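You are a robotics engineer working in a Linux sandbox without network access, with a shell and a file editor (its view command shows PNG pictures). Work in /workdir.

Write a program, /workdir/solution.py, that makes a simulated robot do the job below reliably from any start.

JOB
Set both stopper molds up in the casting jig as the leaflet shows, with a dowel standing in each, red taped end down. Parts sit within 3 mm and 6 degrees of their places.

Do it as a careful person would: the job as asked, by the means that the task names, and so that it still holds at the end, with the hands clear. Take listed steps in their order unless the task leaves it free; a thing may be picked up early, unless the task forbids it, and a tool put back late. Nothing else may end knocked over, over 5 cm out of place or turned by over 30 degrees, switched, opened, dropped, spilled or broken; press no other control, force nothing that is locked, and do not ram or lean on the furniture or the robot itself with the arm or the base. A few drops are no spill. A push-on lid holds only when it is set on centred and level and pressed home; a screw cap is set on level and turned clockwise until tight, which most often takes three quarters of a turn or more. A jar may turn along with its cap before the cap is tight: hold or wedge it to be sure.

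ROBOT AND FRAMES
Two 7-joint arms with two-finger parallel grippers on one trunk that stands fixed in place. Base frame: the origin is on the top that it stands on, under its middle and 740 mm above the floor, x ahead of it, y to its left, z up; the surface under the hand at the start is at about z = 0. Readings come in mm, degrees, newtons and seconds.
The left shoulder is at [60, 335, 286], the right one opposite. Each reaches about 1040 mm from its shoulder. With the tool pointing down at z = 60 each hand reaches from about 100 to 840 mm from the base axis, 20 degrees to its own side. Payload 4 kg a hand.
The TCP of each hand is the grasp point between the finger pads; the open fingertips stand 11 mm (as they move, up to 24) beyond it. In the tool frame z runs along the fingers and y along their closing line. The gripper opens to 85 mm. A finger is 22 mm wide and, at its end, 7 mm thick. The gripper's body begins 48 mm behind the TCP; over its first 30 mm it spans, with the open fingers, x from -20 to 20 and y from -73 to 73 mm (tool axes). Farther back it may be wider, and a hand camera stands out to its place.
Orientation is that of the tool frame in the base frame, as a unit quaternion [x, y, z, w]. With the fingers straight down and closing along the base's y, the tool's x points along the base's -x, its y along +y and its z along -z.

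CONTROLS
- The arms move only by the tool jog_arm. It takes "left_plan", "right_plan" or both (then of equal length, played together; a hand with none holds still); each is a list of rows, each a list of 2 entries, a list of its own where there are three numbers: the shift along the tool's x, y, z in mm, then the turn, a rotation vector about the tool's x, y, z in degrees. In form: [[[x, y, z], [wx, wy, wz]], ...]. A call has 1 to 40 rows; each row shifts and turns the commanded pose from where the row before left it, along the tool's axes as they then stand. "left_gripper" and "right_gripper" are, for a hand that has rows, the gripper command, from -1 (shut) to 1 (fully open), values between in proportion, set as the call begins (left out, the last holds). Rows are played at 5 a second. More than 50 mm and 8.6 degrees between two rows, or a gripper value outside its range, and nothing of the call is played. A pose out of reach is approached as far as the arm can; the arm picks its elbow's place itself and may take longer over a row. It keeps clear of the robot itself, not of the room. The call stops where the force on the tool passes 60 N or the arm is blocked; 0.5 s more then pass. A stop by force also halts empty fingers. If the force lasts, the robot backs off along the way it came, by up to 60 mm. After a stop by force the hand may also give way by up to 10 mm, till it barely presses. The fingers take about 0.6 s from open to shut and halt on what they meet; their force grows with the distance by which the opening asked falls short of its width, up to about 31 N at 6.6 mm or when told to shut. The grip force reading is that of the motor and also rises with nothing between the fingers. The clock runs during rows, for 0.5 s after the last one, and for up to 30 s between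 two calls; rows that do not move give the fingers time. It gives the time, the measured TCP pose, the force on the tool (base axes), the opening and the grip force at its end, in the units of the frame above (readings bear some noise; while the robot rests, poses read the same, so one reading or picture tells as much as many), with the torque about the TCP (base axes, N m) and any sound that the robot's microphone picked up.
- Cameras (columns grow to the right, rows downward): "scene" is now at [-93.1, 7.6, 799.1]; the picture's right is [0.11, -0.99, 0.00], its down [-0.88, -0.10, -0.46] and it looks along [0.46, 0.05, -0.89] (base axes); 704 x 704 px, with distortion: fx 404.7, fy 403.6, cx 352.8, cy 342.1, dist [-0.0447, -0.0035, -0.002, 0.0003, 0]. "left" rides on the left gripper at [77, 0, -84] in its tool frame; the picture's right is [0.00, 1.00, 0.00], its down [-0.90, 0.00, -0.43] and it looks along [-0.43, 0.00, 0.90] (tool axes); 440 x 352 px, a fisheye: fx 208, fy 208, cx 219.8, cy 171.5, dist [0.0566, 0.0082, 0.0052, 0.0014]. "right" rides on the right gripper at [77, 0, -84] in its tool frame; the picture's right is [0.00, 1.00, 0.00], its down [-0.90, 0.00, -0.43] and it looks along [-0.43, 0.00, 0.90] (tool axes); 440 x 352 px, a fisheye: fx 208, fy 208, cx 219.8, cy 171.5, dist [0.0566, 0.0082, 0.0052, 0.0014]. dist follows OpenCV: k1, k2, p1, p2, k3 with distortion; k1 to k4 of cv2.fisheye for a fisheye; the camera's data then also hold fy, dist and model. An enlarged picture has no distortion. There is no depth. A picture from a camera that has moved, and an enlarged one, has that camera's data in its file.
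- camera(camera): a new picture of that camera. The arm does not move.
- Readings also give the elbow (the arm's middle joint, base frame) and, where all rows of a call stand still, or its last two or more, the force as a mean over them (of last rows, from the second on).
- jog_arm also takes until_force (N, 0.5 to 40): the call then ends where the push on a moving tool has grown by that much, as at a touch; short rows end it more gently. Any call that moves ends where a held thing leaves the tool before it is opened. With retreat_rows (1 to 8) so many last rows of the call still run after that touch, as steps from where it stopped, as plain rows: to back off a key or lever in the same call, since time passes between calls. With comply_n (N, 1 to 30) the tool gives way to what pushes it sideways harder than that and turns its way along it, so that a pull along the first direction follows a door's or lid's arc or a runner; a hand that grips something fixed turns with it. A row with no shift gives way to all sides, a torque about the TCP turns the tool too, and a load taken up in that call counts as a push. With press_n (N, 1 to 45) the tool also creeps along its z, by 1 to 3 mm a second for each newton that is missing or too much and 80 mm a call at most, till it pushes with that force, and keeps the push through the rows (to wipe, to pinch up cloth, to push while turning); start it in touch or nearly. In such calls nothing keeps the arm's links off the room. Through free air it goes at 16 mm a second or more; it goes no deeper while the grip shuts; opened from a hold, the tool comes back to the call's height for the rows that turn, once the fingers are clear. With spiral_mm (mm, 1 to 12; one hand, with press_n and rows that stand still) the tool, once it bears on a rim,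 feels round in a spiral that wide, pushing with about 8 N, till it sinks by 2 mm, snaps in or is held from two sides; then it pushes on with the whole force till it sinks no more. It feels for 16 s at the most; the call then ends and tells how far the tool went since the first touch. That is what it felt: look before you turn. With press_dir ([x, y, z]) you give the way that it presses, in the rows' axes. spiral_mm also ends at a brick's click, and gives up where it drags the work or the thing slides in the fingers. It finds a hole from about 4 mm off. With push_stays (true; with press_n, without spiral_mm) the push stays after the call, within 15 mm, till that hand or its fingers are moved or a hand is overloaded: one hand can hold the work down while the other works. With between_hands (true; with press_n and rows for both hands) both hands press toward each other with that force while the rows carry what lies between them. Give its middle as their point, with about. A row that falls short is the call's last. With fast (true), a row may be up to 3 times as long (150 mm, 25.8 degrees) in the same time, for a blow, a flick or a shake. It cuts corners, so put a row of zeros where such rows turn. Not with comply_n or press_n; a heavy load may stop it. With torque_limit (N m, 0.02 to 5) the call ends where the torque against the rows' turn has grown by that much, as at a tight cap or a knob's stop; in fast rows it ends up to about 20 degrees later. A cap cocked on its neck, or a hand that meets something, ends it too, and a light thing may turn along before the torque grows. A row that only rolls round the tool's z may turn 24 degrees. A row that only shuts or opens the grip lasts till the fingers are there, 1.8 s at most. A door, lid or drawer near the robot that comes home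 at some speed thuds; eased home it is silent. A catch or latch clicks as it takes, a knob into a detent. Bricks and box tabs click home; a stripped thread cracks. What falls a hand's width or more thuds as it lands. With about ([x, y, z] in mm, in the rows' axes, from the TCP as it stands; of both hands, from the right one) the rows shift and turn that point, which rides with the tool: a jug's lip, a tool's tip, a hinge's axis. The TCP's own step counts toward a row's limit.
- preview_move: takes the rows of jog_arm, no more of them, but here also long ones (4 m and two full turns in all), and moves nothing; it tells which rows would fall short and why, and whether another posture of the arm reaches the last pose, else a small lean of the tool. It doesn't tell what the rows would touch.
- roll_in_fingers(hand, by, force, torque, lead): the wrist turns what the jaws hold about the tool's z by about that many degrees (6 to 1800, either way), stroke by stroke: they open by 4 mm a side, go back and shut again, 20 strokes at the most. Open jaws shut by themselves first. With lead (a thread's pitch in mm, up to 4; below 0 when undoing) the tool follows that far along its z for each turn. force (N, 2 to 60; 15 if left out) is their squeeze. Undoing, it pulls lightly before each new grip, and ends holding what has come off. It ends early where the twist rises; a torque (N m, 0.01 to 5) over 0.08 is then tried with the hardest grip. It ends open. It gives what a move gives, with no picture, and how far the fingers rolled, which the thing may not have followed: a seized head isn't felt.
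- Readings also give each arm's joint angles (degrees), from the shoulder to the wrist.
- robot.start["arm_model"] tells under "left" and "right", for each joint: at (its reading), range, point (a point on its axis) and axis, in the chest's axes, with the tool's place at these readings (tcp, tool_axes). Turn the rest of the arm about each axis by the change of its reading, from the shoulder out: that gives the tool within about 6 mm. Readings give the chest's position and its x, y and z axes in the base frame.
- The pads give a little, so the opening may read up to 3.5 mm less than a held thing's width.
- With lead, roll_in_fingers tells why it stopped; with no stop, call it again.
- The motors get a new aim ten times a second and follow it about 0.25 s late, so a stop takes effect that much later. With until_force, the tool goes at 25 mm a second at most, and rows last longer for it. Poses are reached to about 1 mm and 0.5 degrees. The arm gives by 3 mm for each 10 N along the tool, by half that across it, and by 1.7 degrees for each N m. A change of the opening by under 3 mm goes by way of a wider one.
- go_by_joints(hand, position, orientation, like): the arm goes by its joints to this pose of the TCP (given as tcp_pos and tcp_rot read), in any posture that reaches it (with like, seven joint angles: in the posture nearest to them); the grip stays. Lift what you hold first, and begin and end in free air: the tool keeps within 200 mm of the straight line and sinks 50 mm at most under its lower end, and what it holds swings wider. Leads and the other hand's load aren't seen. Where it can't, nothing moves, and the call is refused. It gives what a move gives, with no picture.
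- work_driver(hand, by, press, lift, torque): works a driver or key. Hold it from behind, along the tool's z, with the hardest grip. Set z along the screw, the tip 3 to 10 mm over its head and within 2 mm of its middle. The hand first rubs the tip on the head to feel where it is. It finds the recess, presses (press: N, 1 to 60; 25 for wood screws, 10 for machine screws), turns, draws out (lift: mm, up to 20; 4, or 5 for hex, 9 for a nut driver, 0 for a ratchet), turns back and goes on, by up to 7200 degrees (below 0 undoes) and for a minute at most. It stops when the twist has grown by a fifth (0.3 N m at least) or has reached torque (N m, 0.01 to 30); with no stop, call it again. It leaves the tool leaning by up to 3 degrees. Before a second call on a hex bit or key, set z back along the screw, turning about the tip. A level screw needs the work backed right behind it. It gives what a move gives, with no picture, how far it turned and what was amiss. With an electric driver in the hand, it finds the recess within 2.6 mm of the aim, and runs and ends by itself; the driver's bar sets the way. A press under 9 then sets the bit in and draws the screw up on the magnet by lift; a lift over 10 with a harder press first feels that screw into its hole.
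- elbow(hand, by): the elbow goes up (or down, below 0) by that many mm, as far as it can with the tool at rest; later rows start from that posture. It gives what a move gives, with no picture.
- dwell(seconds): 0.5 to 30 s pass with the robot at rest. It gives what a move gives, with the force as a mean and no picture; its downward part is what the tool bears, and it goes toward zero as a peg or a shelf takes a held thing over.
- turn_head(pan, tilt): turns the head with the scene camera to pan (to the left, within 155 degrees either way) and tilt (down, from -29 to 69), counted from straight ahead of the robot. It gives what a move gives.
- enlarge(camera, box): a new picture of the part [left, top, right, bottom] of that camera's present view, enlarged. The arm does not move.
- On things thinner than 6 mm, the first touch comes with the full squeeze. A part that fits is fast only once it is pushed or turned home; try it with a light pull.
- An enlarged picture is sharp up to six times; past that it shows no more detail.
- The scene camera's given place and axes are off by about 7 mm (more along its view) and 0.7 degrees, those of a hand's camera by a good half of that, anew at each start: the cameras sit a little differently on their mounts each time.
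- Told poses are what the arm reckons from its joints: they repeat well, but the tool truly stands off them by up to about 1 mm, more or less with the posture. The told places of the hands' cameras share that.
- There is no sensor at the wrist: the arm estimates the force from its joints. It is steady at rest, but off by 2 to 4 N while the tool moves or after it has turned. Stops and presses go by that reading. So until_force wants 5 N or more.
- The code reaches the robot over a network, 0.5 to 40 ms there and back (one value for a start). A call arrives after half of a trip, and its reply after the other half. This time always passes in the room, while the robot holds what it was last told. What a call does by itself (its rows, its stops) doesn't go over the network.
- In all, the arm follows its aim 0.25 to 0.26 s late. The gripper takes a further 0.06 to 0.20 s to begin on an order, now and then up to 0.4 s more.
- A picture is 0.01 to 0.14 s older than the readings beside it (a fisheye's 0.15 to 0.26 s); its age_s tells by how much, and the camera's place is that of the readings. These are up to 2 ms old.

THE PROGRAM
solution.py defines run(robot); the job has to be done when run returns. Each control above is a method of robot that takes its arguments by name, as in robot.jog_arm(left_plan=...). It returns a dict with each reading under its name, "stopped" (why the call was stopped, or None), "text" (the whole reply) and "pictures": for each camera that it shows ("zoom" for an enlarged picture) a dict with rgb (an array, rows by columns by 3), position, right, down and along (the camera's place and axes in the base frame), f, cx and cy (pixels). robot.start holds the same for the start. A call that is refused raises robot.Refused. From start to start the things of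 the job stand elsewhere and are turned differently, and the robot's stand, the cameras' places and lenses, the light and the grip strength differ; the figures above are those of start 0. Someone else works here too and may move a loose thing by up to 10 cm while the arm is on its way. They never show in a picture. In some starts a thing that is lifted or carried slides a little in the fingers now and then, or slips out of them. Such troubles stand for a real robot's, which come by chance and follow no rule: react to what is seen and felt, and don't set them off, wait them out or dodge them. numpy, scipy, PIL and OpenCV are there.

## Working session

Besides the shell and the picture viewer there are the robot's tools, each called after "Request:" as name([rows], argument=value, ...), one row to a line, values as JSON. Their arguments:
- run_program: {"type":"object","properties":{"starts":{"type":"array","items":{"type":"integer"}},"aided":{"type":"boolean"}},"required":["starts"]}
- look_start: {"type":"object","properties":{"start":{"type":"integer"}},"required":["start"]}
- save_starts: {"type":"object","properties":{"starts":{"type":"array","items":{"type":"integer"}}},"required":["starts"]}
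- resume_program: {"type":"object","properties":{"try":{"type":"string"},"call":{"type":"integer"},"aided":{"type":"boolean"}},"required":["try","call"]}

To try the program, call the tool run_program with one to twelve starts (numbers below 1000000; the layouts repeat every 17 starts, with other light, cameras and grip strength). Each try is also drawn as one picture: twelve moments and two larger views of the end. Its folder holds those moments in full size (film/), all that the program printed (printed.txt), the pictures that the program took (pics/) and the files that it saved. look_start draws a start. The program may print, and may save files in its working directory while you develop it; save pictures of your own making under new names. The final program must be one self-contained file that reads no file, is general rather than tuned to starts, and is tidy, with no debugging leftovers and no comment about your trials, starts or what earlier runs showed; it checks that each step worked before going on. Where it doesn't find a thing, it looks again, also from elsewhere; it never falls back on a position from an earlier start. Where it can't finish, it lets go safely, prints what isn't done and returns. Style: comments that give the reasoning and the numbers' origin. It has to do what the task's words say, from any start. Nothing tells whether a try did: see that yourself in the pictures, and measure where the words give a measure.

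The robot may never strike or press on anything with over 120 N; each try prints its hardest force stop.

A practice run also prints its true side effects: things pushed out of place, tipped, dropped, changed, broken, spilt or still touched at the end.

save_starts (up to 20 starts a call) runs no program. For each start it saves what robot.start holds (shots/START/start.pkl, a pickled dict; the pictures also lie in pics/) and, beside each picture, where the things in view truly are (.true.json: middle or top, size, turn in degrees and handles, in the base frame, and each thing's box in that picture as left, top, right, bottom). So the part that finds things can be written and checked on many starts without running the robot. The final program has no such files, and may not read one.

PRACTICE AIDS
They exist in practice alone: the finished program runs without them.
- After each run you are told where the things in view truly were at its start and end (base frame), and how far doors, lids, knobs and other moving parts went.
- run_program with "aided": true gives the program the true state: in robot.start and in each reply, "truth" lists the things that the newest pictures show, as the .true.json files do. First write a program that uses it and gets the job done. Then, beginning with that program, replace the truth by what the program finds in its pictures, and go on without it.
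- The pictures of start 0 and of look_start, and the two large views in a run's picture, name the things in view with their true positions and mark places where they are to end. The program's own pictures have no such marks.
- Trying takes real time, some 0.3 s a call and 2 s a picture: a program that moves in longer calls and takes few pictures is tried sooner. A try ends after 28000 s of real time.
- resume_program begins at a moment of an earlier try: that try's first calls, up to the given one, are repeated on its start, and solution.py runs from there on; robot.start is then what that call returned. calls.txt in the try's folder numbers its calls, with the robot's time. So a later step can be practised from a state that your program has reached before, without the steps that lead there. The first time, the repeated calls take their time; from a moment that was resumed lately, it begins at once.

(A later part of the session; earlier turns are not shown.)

```bash
cd /workdir; cat src/00_head.py src/10_geometry.py src/20_shape.py src/25_kit.py
```

```text
"""Sets two stopper molds up in the casting jig."""
import collections
import contextlib
import functools
import itertools
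from dataclasses import dataclass

import cv2
import numpy as np
from numpy.linalg import norm
from scipy import ndimage
from scipy.optimize import least_squares
from scipy.spatial import ConvexHull, cKDTree
from scipy.spatial.transform import Rotation


# ---------------------------------------------------------------------------
# Geometry.  Poses are 4x4 matrices; lengths are in mm and angles in degrees.
# ---------------------------------------------------------------------------

def pose(position=(0, 0, 0), rotation=np.eye(3)):
    T = np.eye(4)
    T[:3, :3], T[:3, 3] = rotation, position
    return T


def shift(x=0.0, y=0.0, z=0.0):
    return pose((x, y, z))


def turn(x=0.0, y=0.0, z=0.0):
    """The turn given by a rotation vector."""
    return pose(rotation=cv2.Rodrigues(np.radians([x, y, z]))[0])


def nudge(v):
    """The pose made of the shift v[:3] and the turn v[3:]."""
    return shift(*v[:3]) @ turn(*v[3:6])


def inverse(T):
    return pose(-T[:3, :3].T @ T[:3, 3], T[:3, :3].T)


def carry(T, points):
    return np.asarray(points, float) @ T[:3, :3].T + T[:3, 3]


def rotvec(T):
    return Rotation.from_matrix(T[:3, :3]).as_rotvec(degrees=True)


def moved(T, v):
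    """T shifted by v[:3] and turned by v[3:] about its own origin, both in the outer axes."""
    return pose(T[:3, 3] + v[:3], turn(*v[3:6])[:3, :3] @ T[:3, :3])


def difference(A, B):
    """The v for which moved(B, v) is A."""
    return np.r_[A[:3, 3] - B[:3, 3], rotvec(A @ inverse(B))]


def apart(A, B):
    """Distance and angle between two poses."""
    v = difference(A, B)
    return norm(v[:3]), norm(v[3:])


def between(poses, mm=25.0, degrees=8.0):
    """The poses after the first, with so many between them that no step is larger than that."""
    found = []
    for begin, goal in zip(poses, poses[1:]):
        way = difference(goal, begin)
        count = int(max(norm(way[:3]) / mm, norm(way[3:]) / degrees)) + 1
        found += [moved(begin, way * k / count) for k in range(1, count + 1)]
    return found


def unit(v):
    return v / np.maximum(norm(v, axis=-1, keepdims=True), 1e-9)


def heading(v):
    return np.degrees(np.arctan2(v[1], v[0]))


def wrap(angle):
    return (angle + 180) % 360 - 180


def corners(xs, ys, zs):
    return np.array(list(itertools.product(xs, ys, zs)), float)


class Solid:
    """A convex body, given by its corner points."""

    def __init__(self, points):
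        self.points = np.asarray(points, float)
        planes = np.unique(ConvexHull(self.points).equations.round(5), axis=0)
        self.normals, self.offsets = planes[:, :3], planes[:, 3]

    def distance(self, points):
        """How far points lie outside (below 0: inside); near a corner it errs on the short side."""
        return (points @ self.normals.T + self.offsets).max(-1)

    def hides(self, points, eye, grow):
        """Whether the body, grown by so much, stands between each point and the eye."""
        outside = points @ self.normals.T + self.offsets - grow
        rate = (eye - points) @ self.normals.T
        rate[np.abs(rate) < 1e-9] = 1e-9
        crossing = -outside / rate
        enters = np.where(rate < 0, crossing, 0).max(1).clip(0)
        leaves = np.where(rate > 0, crossing, 1).min(1).clip(None, 1)
        return enters < leaves


def block(xs, ys, zs):
    return Solid(corners(xs, ys, zs))


# ---------------------------------------------------------------------------
# The shapes of the kit.  Each has its origin in the middle of its underside,
# x along its length and z up.
# ---------------------------------------------------------------------------

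class Shape:
    """Convex solids for hiding and touching, and the edges that a camera can see."""

    def __init__(self, name, colour, solids, edges, alike=()):
        self.name, self.colour, self.solids = name, colour, solids
        self.edges = np.array(edges, float)
        self.points = np.vstack([s.points for s in solids])
        self.size = np.ptp(self.points, axis=0)
        self.middle = self.points.min(0) + self.size / 2
        # The turns about its middle after which the shape is the same as before.
        self.symmetries = [np.eye(4)] + [shift(*self.middle) @ turn(*v) @ shift(*-self.middle)
                                         for v in alike]

    def edges_seen_from(self, eye):
        return self.edges

    def solids_seen_from(self, eye):
        """A hand's camera does not see its own housing."""
        return [s for s in self.solids if s.distance(eye) > 8]

    def hides(self, points, eye, grow):
        return np.any([s.hides(points, eye, grow) for s in self.solids_seen_from(eye)], axis=0)

    def cloud(self):
        """Points at most 5 mm apart all over the shape, for checks of clearance."""
        found = []
        for solid in self.solids:
            spans = zip(solid.points.min(0), solid.points.max(0))
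            grid = corners(*[np.linspace(a, b, int((b - a) / 5) + 2) for a, b in spans])
            depth = solid.distance(grid)
            found += [grid[(depth < 0.1) & (depth > -3)], solid.points]
        found = np.vstack(found)
        return found[np.unique((found / 2.5).round(), axis=0, return_index=True)[1]]

    def rests(self):
        """The different ways in which it can lie on a level top, with its middle over the origin.

        The first is the right way up.  Nothing stays standing that is over 7 times as high as wide.
        """
        found = []
        for v in ((0, 0), (90, 0), (-90, 0), (0, 90), (0, -90), (180, 0)):
            size = np.abs(carry(turn(*v), self.size))
            known = [(other @ s)[2, :3] for other in found for s in self.symmetries]
            if size[2] < 7 * size[:2].min() and not any(np.allclose(turn(*v)[2, :3], k) for k in known):
                found.append(shift(z=size[2] / 2) @ turn(*v) @ shift(*-self.middle))
        return found


class Rod(Shape):
    """A round shape: its two long edges lie where the line of sight grazes it."""

    def cloud(self):
        return np.vstack([arc(self.size[0] / 2, z, angles=range(0, 360, 60))
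                          for z in np.arange(0, self.size[2] + 1, 5)])

    def edges_seen_from(self, eye):
        radius = self.size[0] / 2
        graze = np.arccos(min(1, radius / norm(eye[:2])))
        angles = np.arctan2(eye[1], eye[0]) + np.array([-graze, graze])
        sides = [corners([radius * np.cos(a)], [radius * np.sin(a)], [0, self.size[2]]) for a in angles]
        return np.concatenate([self.edges, sides])


@dataclass(eq=False)
class Thing:
    """A shape at a pose in the base frame."""
    shape: Shape
    pose: np.ndarray

    @property
    def middle(self):
        return carry(self.pose, self.shape.middle)

    @property
    def points(self):
        return carry(self.pose, self.shape.points)

    def moved(self, v):
        """Shifted by v[:3], and turned by v[3:] about its middle."""
        return Thing(self.shape, moved(self.pose @ shift(*self.shape.middle), v) @ shift(*-self.shape.middle))


def ring(xs, ys, z):
    return np.array([[xs[0], ys[0], z], [xs[1], ys[0], z], [xs[1], ys[1], z], [xs[0], ys[1], z]], float)


def span(width, middle=0.0):
    return middle - width / 2, middle + width / 2


def arc(radius, z, x=0.0, y=0.0, angles=range(0, 360, 20)):
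    a = np.radians(angles)
    return np.c_[x + radius * np.cos(a), y + radius * np.sin(a), np.full(len(a), z)]


def chain(points):
    return list(zip(points[:-1], points[1:]))


def loop(points):
    return list(zip(points, np.roll(points, -1, axis=0)))


def tube(*rings):
    """The edges round each ring and from each ring to the next."""
    return [e for r in rings for e in loop(r)] + [e for a, b in chain(rings) for e in zip(a, b)]


def plate(name, colour, size, recesses, bores=(), alike=()):
    """A block with a row of recesses (x, y, length, width, floor height) and bores (x, y, diameter)."""
    xs, ys, zs = span(size[0]), span(size[1]), (0, size[2])
    edges = tube(*[ring(xs, ys, z) for z in zs])
    solids, begin = [], xs[0]
    for x, y, length, width, floor in sorted(recesses):
        along, across = span(length, x), span(width, y)
        edges += tube(ring(along, across, floor), ring(along, across, size[2]))
        solids.append(block((begin, along[0]), ys, zs))
        # The side walls reach 1 mm into their neighbours, so that no sight passes between them.
        wide = span(length + 2, x)
        solids += [block(wide, (ys[0], across[0]), zs), block(wide, (across[1], ys[1]), zs)]
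        if floor:
            solids.append(block(wide, ys, (0, floor)))
        begin = along[1]
    solids.append(block((begin, xs[1]), ys, zs))
    edges += [e for x, y, diameter in bores for z in zs for e in loop(arc(diameter / 2, z, x, y))]
    return Shape(name, colour, solids, edges, alike)


# All sizes below were measured in enlarged pictures of the kit, to about 0.2 mm.
MOLD_X, UPRIGHT_X = 48.0, 118.0         # from the jig's middle to a pocket, and to a slot
JIG_TOP, JIG_FLOOR = 24.0, 10.0         # heights of its face, and of the floor of pockets and slots
HALF_TOP, HALF_FLOOR = 46.0, 12.0       # heights of a mold half, and of the floor of its hollow
SHOULDER, TENON_TOP = 100.0, 124.0      # heights on an upright
BAR_HEIGHT = 20.0
DOWEL_LENGTH, TAPE_LENGTH = 170.0, 55.0
SIDES = (-1, 1)
HALF_TURNS = ((0, 0, 180), (180, 0, 0), (0, 180, 0))


def mold_half():
    """A block with a 2 mm chamfer round its top and half a cone cut out of its +y face."""
    foot, neck = (ring(span(49.8), span(21.8), z) for z in (0, HALF_TOP - 2))
    top = ring(span(46), span(18), HALF_TOP)
    mouth = arc(17.8, HALF_TOP, y=11, angles=np.linspace(186.5, 353.5, 13))
    floor = arc(13.5, HALF_FLOOR, y=10.9, angles=np.linspace(180, 360, 13))
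    lips = arc(17.5, HALF_TOP - 2, y=10.9, angles=[180, 360])
    round_back = [3, 0, 1, 2]
    edges = (loop(foot) + list(zip(foot, neck)) + list(zip(neck, top)) + loop(floor)
             + chain(np.r_[floor[:1], lips[:1], neck[round_back], lips[1:], floor[-1:]])
             + loop(np.r_[top[round_back], mouth[::-1]]))
    # The wall is cut into convex wedges, each from a piece of the cone to the nearest corners.
    wedges = (([0, 2], [3, 0]), ([2, 4], [0]), ([4, 6], [0]), ([6], [0, 1]),
              ([6, 8], [1]), ([8, 10], [1]), ([10, 12], [1, 2]))
    solids = [Solid(np.r_[mouth[a], floor[a], foot[c], neck[c], top[c]]) for a, c in wedges]
    return Shape("mold half", "purple", solids + [Solid(np.r_[foot, foot + [0, 0, HALF_FLOOR]])], edges)


def upright():
    """A post with a square tenon, whose tip has a 2 mm chamfer."""
    body = [ring(span(29.9), span(19.9), z) for z in (0, SHOULDER)]
    tenon = [ring(span(w), span(w), z) for w, z in ((14, SHOULDER), (14, TENON_TOP - 2), (10, TENON_TOP))]
    return Shape("upright", "oak", [Solid(np.vstack(body)), Solid(np.vstack(tenon))],
                 tube(*body) + tube(*tenon), HALF_TURNS[:1])


def dowel():
    """The taped end is at z = 0.  Both ends have a 1 mm chamfer."""
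    rings = [arc(3, 0), arc(4, 1), arc(4, DOWEL_LENGTH - 1), arc(3, DOWEL_LENGTH)]
    edges = [e for r in rings + [arc(4, TAPE_LENGTH)] for e in loop(r)]
    return Rod("dowel", "dowel", [Solid(np.vstack(rings))], edges, [(0, 0, a) for a in range(30, 360, 30)])


def leaflet():
    """A 420 x 300 mm sheet that leans at 60 degrees on a prop; the origin is under its lower edge."""
    sheet = carry(shift(z=3) @ turn(x=60), ring(span(420), (0, 300), 0))
    return Shape("leaflet", "paper", [Solid(np.r_[sheet, ring(span(420), (0, 195), 0)])], loop(sheet))


HALF, UPRIGHT, DOWEL, LEAFLET = mold_half(), upright(), dowel(), leaflet()
JIG = plate("jig", "pine", (299.8, 99.8, JIG_TOP),
            [(s * x, 0, length, width, JIG_FLOOR) for s in SIDES
             for x, length, width in ((MOLD_X, 51.1, 45.1), (UPRIGHT_X, 30.9, 20.9))], alike=HALF_TURNS[:1])
RACK = plate("dowel rack", "pine", (149.9, 89.9, 26), [(s * 40, 22, 31.5, 21.5, 4) for s in SIDES])
RACK_HOLES = [shift(s * 40, -25, 4) for s in SIDES]
COLLAR = plate("collar", "blue", (155.8, 53.8, 20), [(s * MOLD_X, 0, 51.2, 45.2, 0) for s in SIDES],
               alike=HALF_TURNS)
BAR = plate("bridge bar", "walnut", (275.8, 31.8, BAR_HEIGHT),
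            [(s * UPRIGHT_X, 0, 15.5, 15.5, 0) for s in SIDES],
            bores=[(s * MOLD_X, 0, 9.4) for s in SIDES], alike=HALF_TURNS)


def post(radius, heights, x=0.0, y=0.0):
    return Solid(np.vstack([arc(radius, z, x, y, range(0, 360, 30)) for z in heights]))


def fingertip(gap):
    """How far beyond the TCP the fingers end: they swing on 57 mm links, from 11 (open) to 24."""
    return np.sqrt(57.0 ** 2 - (gap / 2 - 6) ** 2) - 33


@functools.lru_cache(maxsize=None)
def hand(gap):
    """The gripper and wrist in the tool frame, measured in pictures of them from two sides."""
    y, z = gap / 2, fingertip(gap)
    solids = []
    for s in SIDES:
        links = [(x * width, s * b, c) for x in SIDES for width, b, c in (
            (20, y + 1, z - 39), (20, y + 15, z - 39), (14, y + 31, z - 44), (14, y + 31, z - 53),
            (14, 68, -82), (14, 68, -98), (20, 5, -85))]
        solids += [block(span(22), (s * y, s * (y + 7)), (z - 38, z)),
                   block(span(16), (s * (y + 6), s * (y + 14.5)), (z - 40, z - 6)), Solid(links)]
    palm = Solid(np.r_[ring(span(40), span(40), -46), ring(span(40), span(84), -78), ring(span(76), span(84), -112)])
    return Shape("hand", None, solids + [
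        palm, post(47, (-355, -110)), block((-54, -30), span(36), (-122, -84)),
        block((30, 100), span(36), (-118, -74)), block((30, 82), span(94), (-175, -126))], [])


# The robot's own fixed parts: the foot, bracket and pole of the head, and the arms' bases.
TRUNK = Shape("trunk", None, [post(49, (0, 65)), block((-60, 77), span(62), (60, 116)),
                              Solid(np.r_[arc(22, 110, x=-5), arc(22, 720, x=-125)])], [])
ARM_BASE = Shape("arm base", None, [post(52, (0, 200)), post(85, (200, 345))], [])
WALL = Shape("wall", None, [block(span(3000), (0, 500), (-100, 1200))], [])
# The part of the table that the hands reach, and a little more.
WORK_AREA = block((-100, 750), span(1300), span(10))
```

```bash
cd /workdir; cat src/30_view.py src/40_fit.py src/45_find.py
```

```text
# ---------------------------------------------------------------------------
# Pictures.
# ---------------------------------------------------------------------------

# Hue (from, to; degrees) and least saturation of the materials, once the table is made grey:
# the measured ranges with some room.  The sheen on top faces is what sets the low saturations.
COLOURS = {
    "purple": (255, 335, 0.14),
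    "blue": (205, 245, 0.35),
    "walnut": (-15, 34, 0.10),
    "oak": (18, 40, 0.25),
    "pine": (25, 52, 0.22),
    "dowel": (-20, 52, 0.17),
    "red": (-25, 18, 0.45),
    "not green": (-165, 70, 0.25),
}
# The woods lie close together (walnut 21, oak 30, pine 36), but keep within these narrower hues.
WOODS = {"walnut": (-15, 26.3), "oak": (26.3, 32.9), "pine": (31, 52), "dowel": (-20, 52)}


class View:
    """An enlarged picture, which has no distortion, with the camera that took it."""

    def __init__(self, picture, camera):
        self.camera = camera
        self.rgb = picture["rgb"].astype(np.float32)
        self.size = np.array(self.rgb.shape[1::-1])
        self.f, self.centre = picture["f"], np.array([picture["cx"], picture["cy"]])
        self.told = camera.told
        self.robot = [thing for arm in camera.arms for thing in arm.body()]     # as it stood then
        self._likeness = {}

    @property
    def pose(self):
        return self.told @ self.camera.correction

    def pixels(self, points):
        """Where points given in the camera's frame appear."""
        return points[..., :2] / np.maximum(points[..., 2:], 5) * self.f + self.centre

    def shows(self, points, border=0):
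        uv = self.pixels(points)
        return (points[..., 2] > 10) & ((uv >= border) & (uv <= self.size - 1 - border)).all(-1)

    def rays(self, uv):
        uv = (np.asarray(uv, float) - self.centre) / self.f
        return unit(np.concatenate([uv, np.ones(uv.shape[:-1] + (1,))], -1) @ self.pose[:3, :3].T)

    def at_height(self, uv, z):
        """The points of height z that lie behind these pixels."""
        rays, eye = self.rays(uv), self.pose[:3, 3]
        return eye + rays * (z - eye[2]) / np.minimum(rays[..., 2:], -0.01)

    def mask(self, things):
        """1 where the things appear."""
        mask = np.zeros(self.size[::-1], np.uint8)
        for thing in things:
            T = inverse(self.pose) @ thing.pose
            for solid in thing.shape.solids_seen_from(inverse(T)[:3, 3]):
                points = beyond(carry(T, solid.points), 20)
                if len(points):
                    outline = cv2.convexHull((self.pixels(points) * 16).astype(np.int32))
                    cv2.fillConvexPoly(mask, outline, 1, shift=4)
        return mask

    def hsv(self):
        balanced = cv2.GaussianBlur(self.rgb, (0, 0), 0.8) * self.camera.grey.mean() / self.camera.grey
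        return cv2.cvtColor(balanced.astype(np.float32), cv2.COLOR_RGB2HSV)

    def hue_within(self, low, high):
        """By how many degrees each pixel's hue lies within that range."""
        return (high - low) / 2 - np.abs(wrap(self.hsv[..., 0] - (low + high) / 2))

    def likeness(self, colour):
        """For each pixel, 0 to 1: how much it looks like that material."""
        if colour not in self._likeness:
            _, saturation, value = np.moveaxis(self.hsv, 2, 0)
            if colour == "paper":
                # Paper is a third brighter than the table or more; the closing fills in its print.
                likeness = (ndimage.grey_closing(value, 25) / self.camera.grey.mean() - 1.1) * 5
            else:
                low, high, least = COLOURS[colour]
                within = self.hue_within(low, high)
                # Near black, grain alone looks saturated.
                saturation = saturation * value / (value + 8)
                likeness = (within / 8 + 0.5).clip(0, 1) * ((saturation / least - 1) * 2 + 0.5).clip(0, 1)
                # A face in shadow shows what it mirrors more than its own colour: it may be anything.
                likeness = np.maximum(likeness, 0.55 * (5.5 - 10 * value / self.camera.grey.mean()).clip(0, 1))
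            self._likeness[colour] = likeness.clip(0, 1).astype(np.float32)
        return self._likeness[colour]


def beyond(points, depth):
    """Points that span what lies deeper than that of the convex body which the given ones span."""
    deep = points[:, 2] > depth
    if deep.all():
        return points
    a, b = points[deep, None], points[None, ~deep]
    cuts = a + (b - a) * (a[..., 2:] - depth) / (a[..., 2:] - b[..., 2:])
    return np.r_[points[deep], cuts.reshape(-1, 3)]


def grown(mask, pixels):
    return cv2.dilate(mask.astype(np.uint8), np.ones((2 * pixels + 1,) * 2, np.uint8)) > 0


def sample(image, uv):
    uv = uv.astype(np.float32)
    return cv2.remap(image, uv[..., 0], uv[..., 1], cv2.INTER_LINEAR, borderMode=cv2.BORDER_REPLICATE)


# ---------------------------------------------------------------------------
# Fitting shapes to the edges in pictures.
# ---------------------------------------------------------------------------

def in_front(view, thing, others):
    """What may hide some of the thing, of the others and the robot, judged by the balls that hold them."""
    others = others + view.robot

    def ball(t):
        way, radius = t.middle - view.pose[:3, 3], norm(t.shape.size) / 2
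        return unit(way), norm(way), radius, np.arcsin(radius / norm(way)) if radius < norm(way) else np.pi

    way, far, radius, angle = ball(thing)
    return [other for other, (w, f, r, a) in zip(others, map(ball, others))
            if f - r < far + radius and np.arccos(np.clip(w @ way, -1, 1)) < a + angle]


def hidden(view, points, others, grow):
    eye = view.pose[:3, 3]
    found = np.zeros(len(points), bool)
    for other in others:
        B = inverse(other.pose)
        found |= other.shape.hides(carry(B, points), carry(B, eye), grow)
    return found


def visible_samples(view, thing, others, spacing):
    """Points (in the thing's frame) `spacing` pixels apart on its edges in view, and their directions."""
    T = inverse(view.pose) @ thing.pose
    eye = inverse(T)[:3, 3]
    edges = thing.shape.edges_seen_from(eye)
    edges = edges[(carry(T, edges)[..., 2] > 10).all(1)]
    ends = view.pixels(carry(T, edges))
    lengths = norm(ends[:, 1] - ends[:, 0], axis=1)
    along = np.arange(spacing / 2, lengths.sum(), spacing)
    index = np.searchsorted(np.cumsum(lengths), along)
    back = (np.cumsum(lengths)[index] - along) / lengths[index]
    ways = edges[index, 1] - edges[index, 0]
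    points = edges[index, 1] - back[:, None] * ways
    keep = view.shows(carry(T, points), border=4)
    # An edge lies on its own shape, which is shrunk a little for the test; other things are grown,
    # since their places are less sure and their own edges would mislead.
    keep[keep] = ~thing.shape.hides(points[keep], eye, -0.15)
    keep[keep] = ~hidden(view, carry(thing.pose, points[keep]), in_front(view, thing, others), 0.3)
    return points[keep], unit(ways[keep])


class EdgeSearch:
    """For each sample on a thing's edges: the picture's edges that lie across it, and their merit."""

    KEPT = 6

    def __init__(self, view, thing, others, reach_mm):
        self.view, self.to_camera = view, inverse(view.pose)
        points, ways = visible_samples(view, thing, others, spacing=5)
        self.count = min(len(points), 500)
        some = np.linspace(0, len(points) - 1, self.count).astype(int)
        self.points, self.weight = points[some], len(points) / max(self.count, 1)
        T = self.to_camera @ thing.pose
        self.uv = view.pixels(carry(T, self.points))
        tangent = unit(view.pixels(carry(T, self.points + 0.1 * ways[some])) - self.uv)
        self.normal = tangent[:, ::-1] * [1, -1]
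        self.scale = view.f / carry(T, self.points)[:, 2]
        self.offsets, self.merits = np.zeros((2, self.count, self.KEPT))
        self.outline = np.zeros(self.count, bool)
        if self.count:
            reach = int(np.clip(reach_mm * np.median(self.scale), 4, 90)) + 3
            self._scan(thing, tangent, np.arange(-reach, reach + 1.0))

    def _scan(self, thing, tangent, steps):
        lines = self.uv[:, None] + steps[:, None] * self.normal[:, None]
        strips = [lines + k * tangent[:, None] for k in range(-3, 4)]
        tone = np.mean([sample(self.view.rgb, s) for s in strips], axis=0)
        own = np.mean([sample(self.view.likeness(thing.shape.colour), s) for s in strips[1::2]], axis=0)
        slope = norm(ndimage.gaussian_filter1d(tone, 0.9, axis=1, order=1), axis=2)
        before, after = np.roll(slope, 1, 1), np.roll(slope, -1, 1)
        # Set against the brightness, an edge in shadow counts nearly as much as one in light.
        # Grain reaches about 0.01 on that scale; edges that are far stronger all count the same.
        strength = slope / (tone.mean(2) + 40)
        merit = strength ** 2 / (strength ** 2 + 0.03 ** 2) * ((slope >= before) & (slope > after))
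        merit[:, :3] = merit[:, -3:] = 0
        # The thing's colour has to lie on the side where the thing is, and rather not on the other.
        mask = self.view.mask([thing]).astype(np.float32)
        inside = [sample(mask, (self.uv + k * self.normal)[:, None]) > 0.5 for k in (-2.5, 2.5)]
        for covered, k in zip(inside, (3, -3)):
            beside = np.roll(own, k, 1)
            merit *= np.where(covered, 0.15 + 0.85 * beside, 1 - 0.6 * beside)
        self.outline = (inside[0] != inside[1])[:, 0]
        fraction = (0.5 * (after - before) / np.maximum(2 * slope - before - after, 1e-9)).clip(-1, 1)
        best = np.argsort(-merit, axis=1)[:, :self.KEPT]
        self.offsets = np.take_along_axis(steps + fraction, best, 1)
        self.merits = np.take_along_axis(merit, best, 1)

    def displacement(self, thing):
        uv = self.view.pixels(carry(self.to_camera @ thing.pose, self.points))
        return ((uv - self.uv) * self.normal).sum(1)


@dataclass
class Fit:
    x: np.ndarray           # the parameters found
    # For each thing in each view:
    outline: np.ndarray     # the number of samples on its outline,
    met: np.ndarray         # how many of these lie on an edge,
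    evidence: np.ndarray    # and how many of all its samples do, less what chance alone would give


def fit_edges(scene, spread, reaches, tries=24):
    """Finds the parameters x for which scene(x) matches the pictures best.

    scene(x) lists (view, thing, things that may hide it).  spread is how far each parameter is
    likely to be from 0.  The search narrows over `reaches` (mm across an edge).
    """
    spread = np.asarray(spread, float)
    x = np.zeros(len(spread))
    for stage, reach in enumerate(reaches):
        searches = [EdgeSearch(*entry, reach) for entry in scene(x)]
        if not sum(s.count for s in searches):
            return Fit(x, *np.zeros((3, len(searches))))
        # Pixels across each edge for one spread of each parameter.
        J = np.transpose([np.concatenate([s.displacement(entry[1])
                                          for s, entry in zip(searches, scene(x + 0.01 * step))]) / 0.01
                          for step in np.diag(spread)])
        offsets, merits, scale = (np.concatenate([getattr(s, key) for s in searches])
                                  for key in ("offsets", "merits", "scale"))
        # Several beginnings, so that an edge does not settle for its neighbour.
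        u = np.random.default_rng(0).normal(size=(1 if stage else tries, len(x)))
        u[0] = 0
        for share in np.geomspace(0.3, 0.02, 9):
            blur = np.maximum(share * reach * scale, 0.7)
            for _ in range(2):
                misses = offsets - (u @ J.T)[..., None]
                pull = merits * np.exp(-0.5 * (misses / blur[:, None]) ** 2)
                total = pull.sum(2)
                # Neighbouring samples share their errors: four of them count as one.
                trust = 0.25 / ((total + 0.15) * blur ** 2)
                normal = (J.T * (trust * total)[:, None]) @ J + np.eye(len(x))
                gradient = (trust * (pull * misses).sum(2)) @ J - (u + x / spread)
                u += np.linalg.solve(normal, gradient[..., None])[..., 0]
        best = np.argmax(0.25 * np.log(total + 0.15).sum(1) - 0.5 * ((u + x / spread) ** 2).sum(1))
        x = x + u[best] * spread
    met = ((np.abs(misses[best]) < np.maximum(1.5, 0.4 * scale)[:, None]) * (merits / 0.3).clip(0, 1)).max(1)
    pieces = zip(searches, np.split(met, np.cumsum([s.count for s in searches])[:-1]))
    return Fit(x, *np.transpose([(s.outline.sum(), m[s.outline].sum(), s.weight * (m - 0.35).sum()) for s, m in pieces]))


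# ---------------------------------------------------------------------------
# Finding things in pictures.
# ---------------------------------------------------------------------------

DOUBTFUL = 0.3      # the most that a pixel counts for when something else may have given it its colour

# How far a thing may be from where it is thought to be (3 shifts, 3 turns).
LYING_FLAT = (5, 5, 0.7, 0.2, 0.2, 5)
ANYHOW = (3, 3, 2, 2, 2, 3)
# What is left of a camera's error after calibration; the arms are true to about 1 mm.
CAMERA_ERROR = (1, 1, 1, 0.25, 0.25, 0.3)


def colour_evidence(view, colour, others):
    """For each pixel, from 1 (a thing of that colour shows here) to -1 (none can be here)."""
    def showing(colours, margin):
        return grown(view.mask([t for t in others + view.robot if t.shape.colour in colours]), margin)

    evidence = 2 * view.likeness(colour) - 1
    if colour in WOODS:
        distinct = cv2.GaussianBlur(view.hue_within(*WOODS[colour]).clip(-1, 1), (0, 0), 1.2)
        # A dowel is made of pine, and does not stand out from it.
        on_wood = distinct * (colour != "dowel")
        evidence = np.minimum(evidence, np.where(showing(WOODS, 2), on_wood, distinct.clip(DOUBTFUL)))
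    # The leaflets show all the parts' colours.
    evidence = np.where(showing(["paper"], 2), evidence.clip(None, DOUBTFUL), evidence)
    # What lies behind a known thing is not ruled out, only less likely than what can be seen.
    evidence = np.where(showing(COLOURS, 0), evidence.clip(-0.2), evidence)
    taken = [colour, None] + ["dowel"] * (colour in ("red", "walnut"))
    return np.where(showing(taken, 1), -0.1, evidence).astype(np.float32)


def patches(view, shape, mask):
    """The patches in the mask that may be of the shape, the largest first: (pixels, centre, radius)."""
    count, labels, stats, centres = cv2.connectedComponentsWithStats(mask.astype(np.uint8))
    spots = view.at_height(np.nan_to_num(centres), 0)
    areas = stats[:, cv2.CC_STAT_AREA] * (norm(spots - view.pose[:3, 3], axis=1) / view.f) ** 2
    # Most of a thing may be hidden: a third of its smallest face is enough to look into.
    least = max(np.prod(np.sort(shape.size)[:2]) / 3, 100)
    for k in sorted(range(1, count), key=lambda k: -areas[k]):
        if areas[k] > least and (shape is LEAFLET or WORK_AREA.distance(spots[k]) < 0):
            yield labels == k, centres[k], stats[k, 2:4].max() / 2


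def attitudes(shape, rests):
    """Each way of resting at each heading, in steps that move the ends by a third of the width."""
    step = np.clip(np.degrees(0.66 * np.median(shape.size) / shape.size.max()), 2, 9)
    found = []
    for rest in rests:
        same_again = sum(np.allclose((rest @ s)[2, :3], rest[2, :3]) for s in shape.symmetries)
        found += [turn(z=yaw) @ rest for yaw in np.arange(0, 360 / same_again, step)]
    return found


def match_outlines(view, shape, poses, evidence, uv, reach):
    """Slides each pose over what lies within `reach` pixels of uv: (score, thing), the best first.

    Picture and outline are both cast on the table from the camera's place, since there an
    outline keeps its form when the thing is shifted.
    """
    eye, spot, cell = view.pose[:3, 3], view.at_height(uv, 0), np.median(shape.size) / 14
    pixels_per_cell = cell * view.f / norm(spot - eye)

    def cast(points, z=0.0):
        return eye + (points - eye) * (eye[2] - z) / np.maximum(eye[2] - points[..., 2:], eye[2] / 3)

    def over(point, T):
        return Thing(shape, shift(*cast(point, carry(T, shape.middle)[2])[:2]) @ T)

    half = int(max(np.abs(cast(over(spot, T).points) - spot).max() for T in poses) / cell) + 2
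    room = int(reach / pixels_per_cell) + half // 2
    steps = np.arange(-half - room, half + room + 1) * cell
    grid = carry(inverse(view.pose), spot + np.dstack(np.meshgrid(steps, steps, [0])))
    window = sample(cv2.GaussianBlur(evidence, (0, 0), 0.4 * pixels_per_cell), view.pixels(grid))
    window[~view.shows(grid)] = -0.1
    found = []
    for T in poses:
        # Drawn twice as large and then halved, the outline gets soft edges.
        stamp, there = np.zeros((4 * half + 2,) * 2, np.float32), over(spot, T).pose
        for solid in shape.solids:
            outline = 2 * ((cast(carry(there, solid.points)) - spot)[:, :2] / cell + half) + 0.5
            cv2.fillConvexPoly(stamp, cv2.convexHull((outline * 16).astype(np.int32)), 1, shift=4)
        stamp = cv2.resize(stamp, None, fx=0.5, fy=0.5, interpolation=cv2.INTER_AREA)
        _, score, _, at = cv2.minMaxLoc(cv2.matchTemplate(window, stamp, cv2.TM_CCORR))
        found.append((score, over(spot + cell * np.r_[np.array(at) - room, 0], T)))
    return sorted(found, key=lambda entry: -entry[0])


def mismatch(thing, other):
    """Distance and angle between two poses of one shape, at their least over its symmetries."""
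    if isinstance(thing.shape, Rod):
        angle = np.degrees(np.arccos(np.clip(thing.pose[:3, 2] @ other.pose[:3, 2], -1, 1)))
    else:
        angle = min(apart(thing.pose @ s, other.pose)[1] for s in thing.shape.symmetries)
    return norm(thing.middle - other.middle), angle


def aligned(thing, like):
    """Of the poses that are all the same for the thing's shape, the one most like the other thing's."""
    return min((thing.pose @ s for s in thing.shape.symmetries), key=lambda T: apart(T, like.pose)[1])


def near(thing, other, mm, degrees):
    return thing.shape is other.shape and bool(np.all(np.less(mismatch(thing, other), (mm, degrees))))


def guess(view, shape, rests, others):
    """For each patch of the shape's colour that nothing known explains, the poses that might.

    The patch that the shape fits best comes first.
    """
    evidence = colour_evidence(view, shape.colour, others)
    poses, found = attitudes(shape, rests), []
    unexplained = evidence > 0.5
    for _ in range(16):
        patch, uv, radius = next(patches(view, shape, unexplained), [None] * 3)
        if patch is None:
            break
        best = match_outlines(view, shape, poses[::2], evidence, uv, radius)[0][1]
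        # Perspective changes across the picture, so the match is made again round the first find.
        uv = view.pixels(carry(inverse(view.pose), best.middle))
        matches = match_outlines(view, shape, poses, evidence, uv, 0)
        covered = view.mask([matches[0][1]]) > 0
        score = evidence[covered].sum()
        if score < 0.2 * covered.sum() or not unexplained[covered].any():
            unexplained &= ~patch
            continue
        distinct = []
        for other_score, thing in matches:
            if other_score > 0.8 * matches[0][0] and all(mismatch(thing, d)[1] > 20 for d in distinct[:10]):
                distinct.append(thing)
        spilt = (unexplained & grown(covered, 4) & ~grown(covered, 1)).sum()
        found.append(((score - 2 * spilt) / covered.sum(), distinct[:10]))
        evidence[covered] = evidence[covered].clip(None, 0)
        unexplained &= ~grown(covered, 2)
    return [things for _, things in sorted(found, key=lambda entry: -entry[0])]


def guess_anyhow(views, shape, spot, others):
    """Poses near the spot, leaning any way, in which the shape lies within its colour in all the views.

    Many poses drawn by chance climb uphill, and the worse half is dropped again and again.
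    """
    rng = np.random.default_rng(0)
    model = shape.cloud[rng.choice(len(shape.cloud), 90)] - shape.middle
    if shape is DOWEL:
        model = corners([0], [0], np.linspace(0, DOWEL_LENGTH, 60)) - shape.middle
    taped = ((model[:, 2] + shape.middle[2] < TAPE_LENGTH) & (shape is DOWEL)).astype(int)
    sharp = [np.dstack([colour_evidence(view, c, others) for c in (shape.colour, "red")]) for view in views]

    def lookup(maps, points, layer):
        found = []
        for view, evidence in zip(views, maps):
            local = carry(inverse(view.pose), points)
            u, v = np.moveaxis(view.pixels(local).round().clip(0, view.size - 1).astype(int), -1, 0)
            found.append(np.where(view.shows(local), evidence[v, u, layer], -0.1))
        return np.mean(found, axis=0)

    # Each pose begins with one of its points at a place that has the colour in most views.
    grid = spot * [1, 1, 0] + corners(range(-150, 151, 4), range(-150, 151, 4), range(2, 160, 4))
    votes = lookup(sharp, grid, taped.max())
    if votes.max() < 0.4:
        return []
    seeds, count = grid[votes > 0.7 * votes.max()], 3200
    turns = Rotation.random(count, rng).as_matrix()
    anchors = rng.choice(model[taped == taped.max()], count)
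    middles = rng.choice(seeds, count) - np.einsum("nij,nj->ni", turns, anchors)

    # The lines of sight through such places have to pass through the box that holds the shape.
    eyes = np.repeat([view.pose[:3, 3] for view in views], 30, axis=0)
    rays = unit(rng.choice(seeds, len(eyes)) - eyes)

    def merit(maps, turns, middles):
        points = middles[:, None] + model @ turns.transpose(0, 2, 1)
        pace = 1 / (rays @ turns + 1e-9)
        midway, half = (middles[:, None] - eyes) @ turns * pace, np.abs(pace) * shape.size / 2
        missed = ((midway - half).max(2) - (midway + half).min(2)).clip(0, 15) / 15
        sunk = -(points[..., 2].min(1) + 1).clip(None, 0)
        return lookup(maps, points, taped).mean(1) - missed.mean(1) - 0.05 * sunk

    for stride in np.geomspace(7, 1, 6):
        maps = [cv2.GaussianBlur(evidence, (0, 0), 0.5 * stride * view.f / norm(spot - view.pose[:3, 3]))
                for view, evidence in zip(views, sharp)]
        merits = merit(maps, turns, middles)
        for _ in range(30):
            steps = rng.normal(size=(2, len(turns), 3)) * stride * rng.random((2, len(turns), 1))
            tried = (turns @ Rotation.from_rotvec(steps[0] * 2 / (shape.size.sum() - shape.size)).as_matrix(),
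                     middles + steps[1])
            gain = merit(maps, *tried) - merits
            turns[gain > 0], middles[gain > 0] = tried[0][gain > 0], tried[1][gain > 0]
            merits += gain.clip(0)
        better = np.argsort(-merits)[:len(merits) // 2]
        turns, middles = turns[better], middles[better]
    distinct = []
    for R, middle in zip(turns, middles):
        thing = Thing(shape, pose(middle, R) @ shift(*-shape.middle))
        if not any(near(thing, other, 5, 12) for other in distinct):
            distinct.append(thing)
    return distinct[:10]


def look_alikes(thing):
    """The thing turned by quarter turns in each way that leaves its outline much the same."""
    shape, found = thing.shape, [thing]
    for R in Rotation.create_group("O").as_matrix():
        other = Thing(shape, thing.pose @ pose(shape.middle, R) @ shift(*-shape.middle))
        if np.all(np.abs(R) @ shape.size < 1.65 * shape.size) and not any(near(other, f, 1, 1) for f in found):
            found.append(other)
    return found[1:]


@dataclass
class Sighting:
    thing: Thing
    quality: float      # 0 to 1: how much of its outline lies on edges
    filled: float       # 0 to 1: how much of what should show of it has its colour
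    evidence: float

    @property
    def merit(self):
        """Evidence alone would favour a wrong pose that shows more edges than the right one."""
        return max(self.evidence, 0) * self.quality ** 2 * self.filled

    @property
    def likely(self):
        """Enough for a thing that is expected there: seen at a slant, faces mirror other colours."""
        return self.quality > 0.55 and self.filled > 0.6

    @property
    def good(self):
        return self.quality > 0.68 and self.filled > 0.76

    @property
    def sure(self):
        return self.quality > 0.8 and self.filled > 0.85


def best_of(sightings):
    return max(sightings, key=lambda sighting: sighting.merit)


def best_three(sightings):
    return sorted(sightings, key=lambda sighting: -sighting.merit)[:3]


def points_in_view(view, thing, others):
    """Those of the points spread over the thing that lie in the picture and behind nothing else."""
    points = carry(thing.pose, thing.shape.cloud)
    points = points[view.shows(carry(inverse(view.pose), points))]
    return points[~hidden(view, points, in_front(view, thing, others), 0.3)]


def shows_most(view, thing, others, share=0.6):
    return len(points_in_view(view, thing, others)) > share * len(thing.shape.cloud)


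def filled(views, thing, others):
    """How much of what should show of the thing has its colour, in the view where that is most.

    A dowel that shows no red where its tape should be gets no more than 0.7.
    """
    shares, taped = [], [np.ones(2)]
    for view in views:
        points = points_in_view(view, thing, others)
        u, v = view.pixels(carry(inverse(view.pose), points)).round().astype(int).T
        inner = cv2.erode(view.mask([thing]), None)[v, u] > 0
        shares.append((view.likeness(thing.shape.colour)[v, u][inner] > 0.4).sum() / (inner.sum() + 2))
        if thing.shape is DOWEL:
            tape = np.abs(carry(inverse(thing.pose), points)[:, 2] - TAPE_LENGTH / 2) < TAPE_LENGTH / 2 - 4
            # Next to wood the tape turns orange, but stays 10 degrees redder than the dowel.
            taped.append(view.hue_within(-40, 25)[v, u][inner & tape] > 0)
    return float(min(max(shares), 0.7 + 0.5 * np.concatenate(taped).mean()))


def refine(views, thing, others, spread, reach, anchors=()):
    """Fits the thing to the pictures; spread is how far it may be off, reach how far to look for edges.

    Each camera is a little off in its own way.  Anchors, things whose poses are known and which
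    show in the same pictures, take that error out.
    """
    with_errors = len(views) > 1 or len(anchors) > 0
    centre = shift(*thing.middle)

    def scene(x):
        entries = []
        for view, error in zip(views, x[6:].reshape(-1, 6) if with_errors else [np.zeros(6)]):
            E = centre @ nudge(error) @ inverse(centre)
            shown = [Thing(t.shape, E @ t.pose) for t in (thing.moved(x[:6]), *anchors)]
            entries += [(view, t, others + [s for s in shown if s is not t]) for t in shown]
        return entries

    fit = fit_edges(scene, np.r_[spread, CAMERA_ERROR * len(views) * with_errors], np.geomspace(reach, 0.6, 3))
    own, found = slice(None, None, 1 + len(anchors)), thing.moved(fit.x[:6])
    # A near view has no more say than any other that shows a fair piece of the outline.
    say = 40 / np.maximum(fit.outline[own], 40)
    return Sighting(found, say @ fit.met[own] / max(say @ fit.outline[own], 20),
                    filled(views, found, others + list(anchors)), fit.evidence[own].sum())
```

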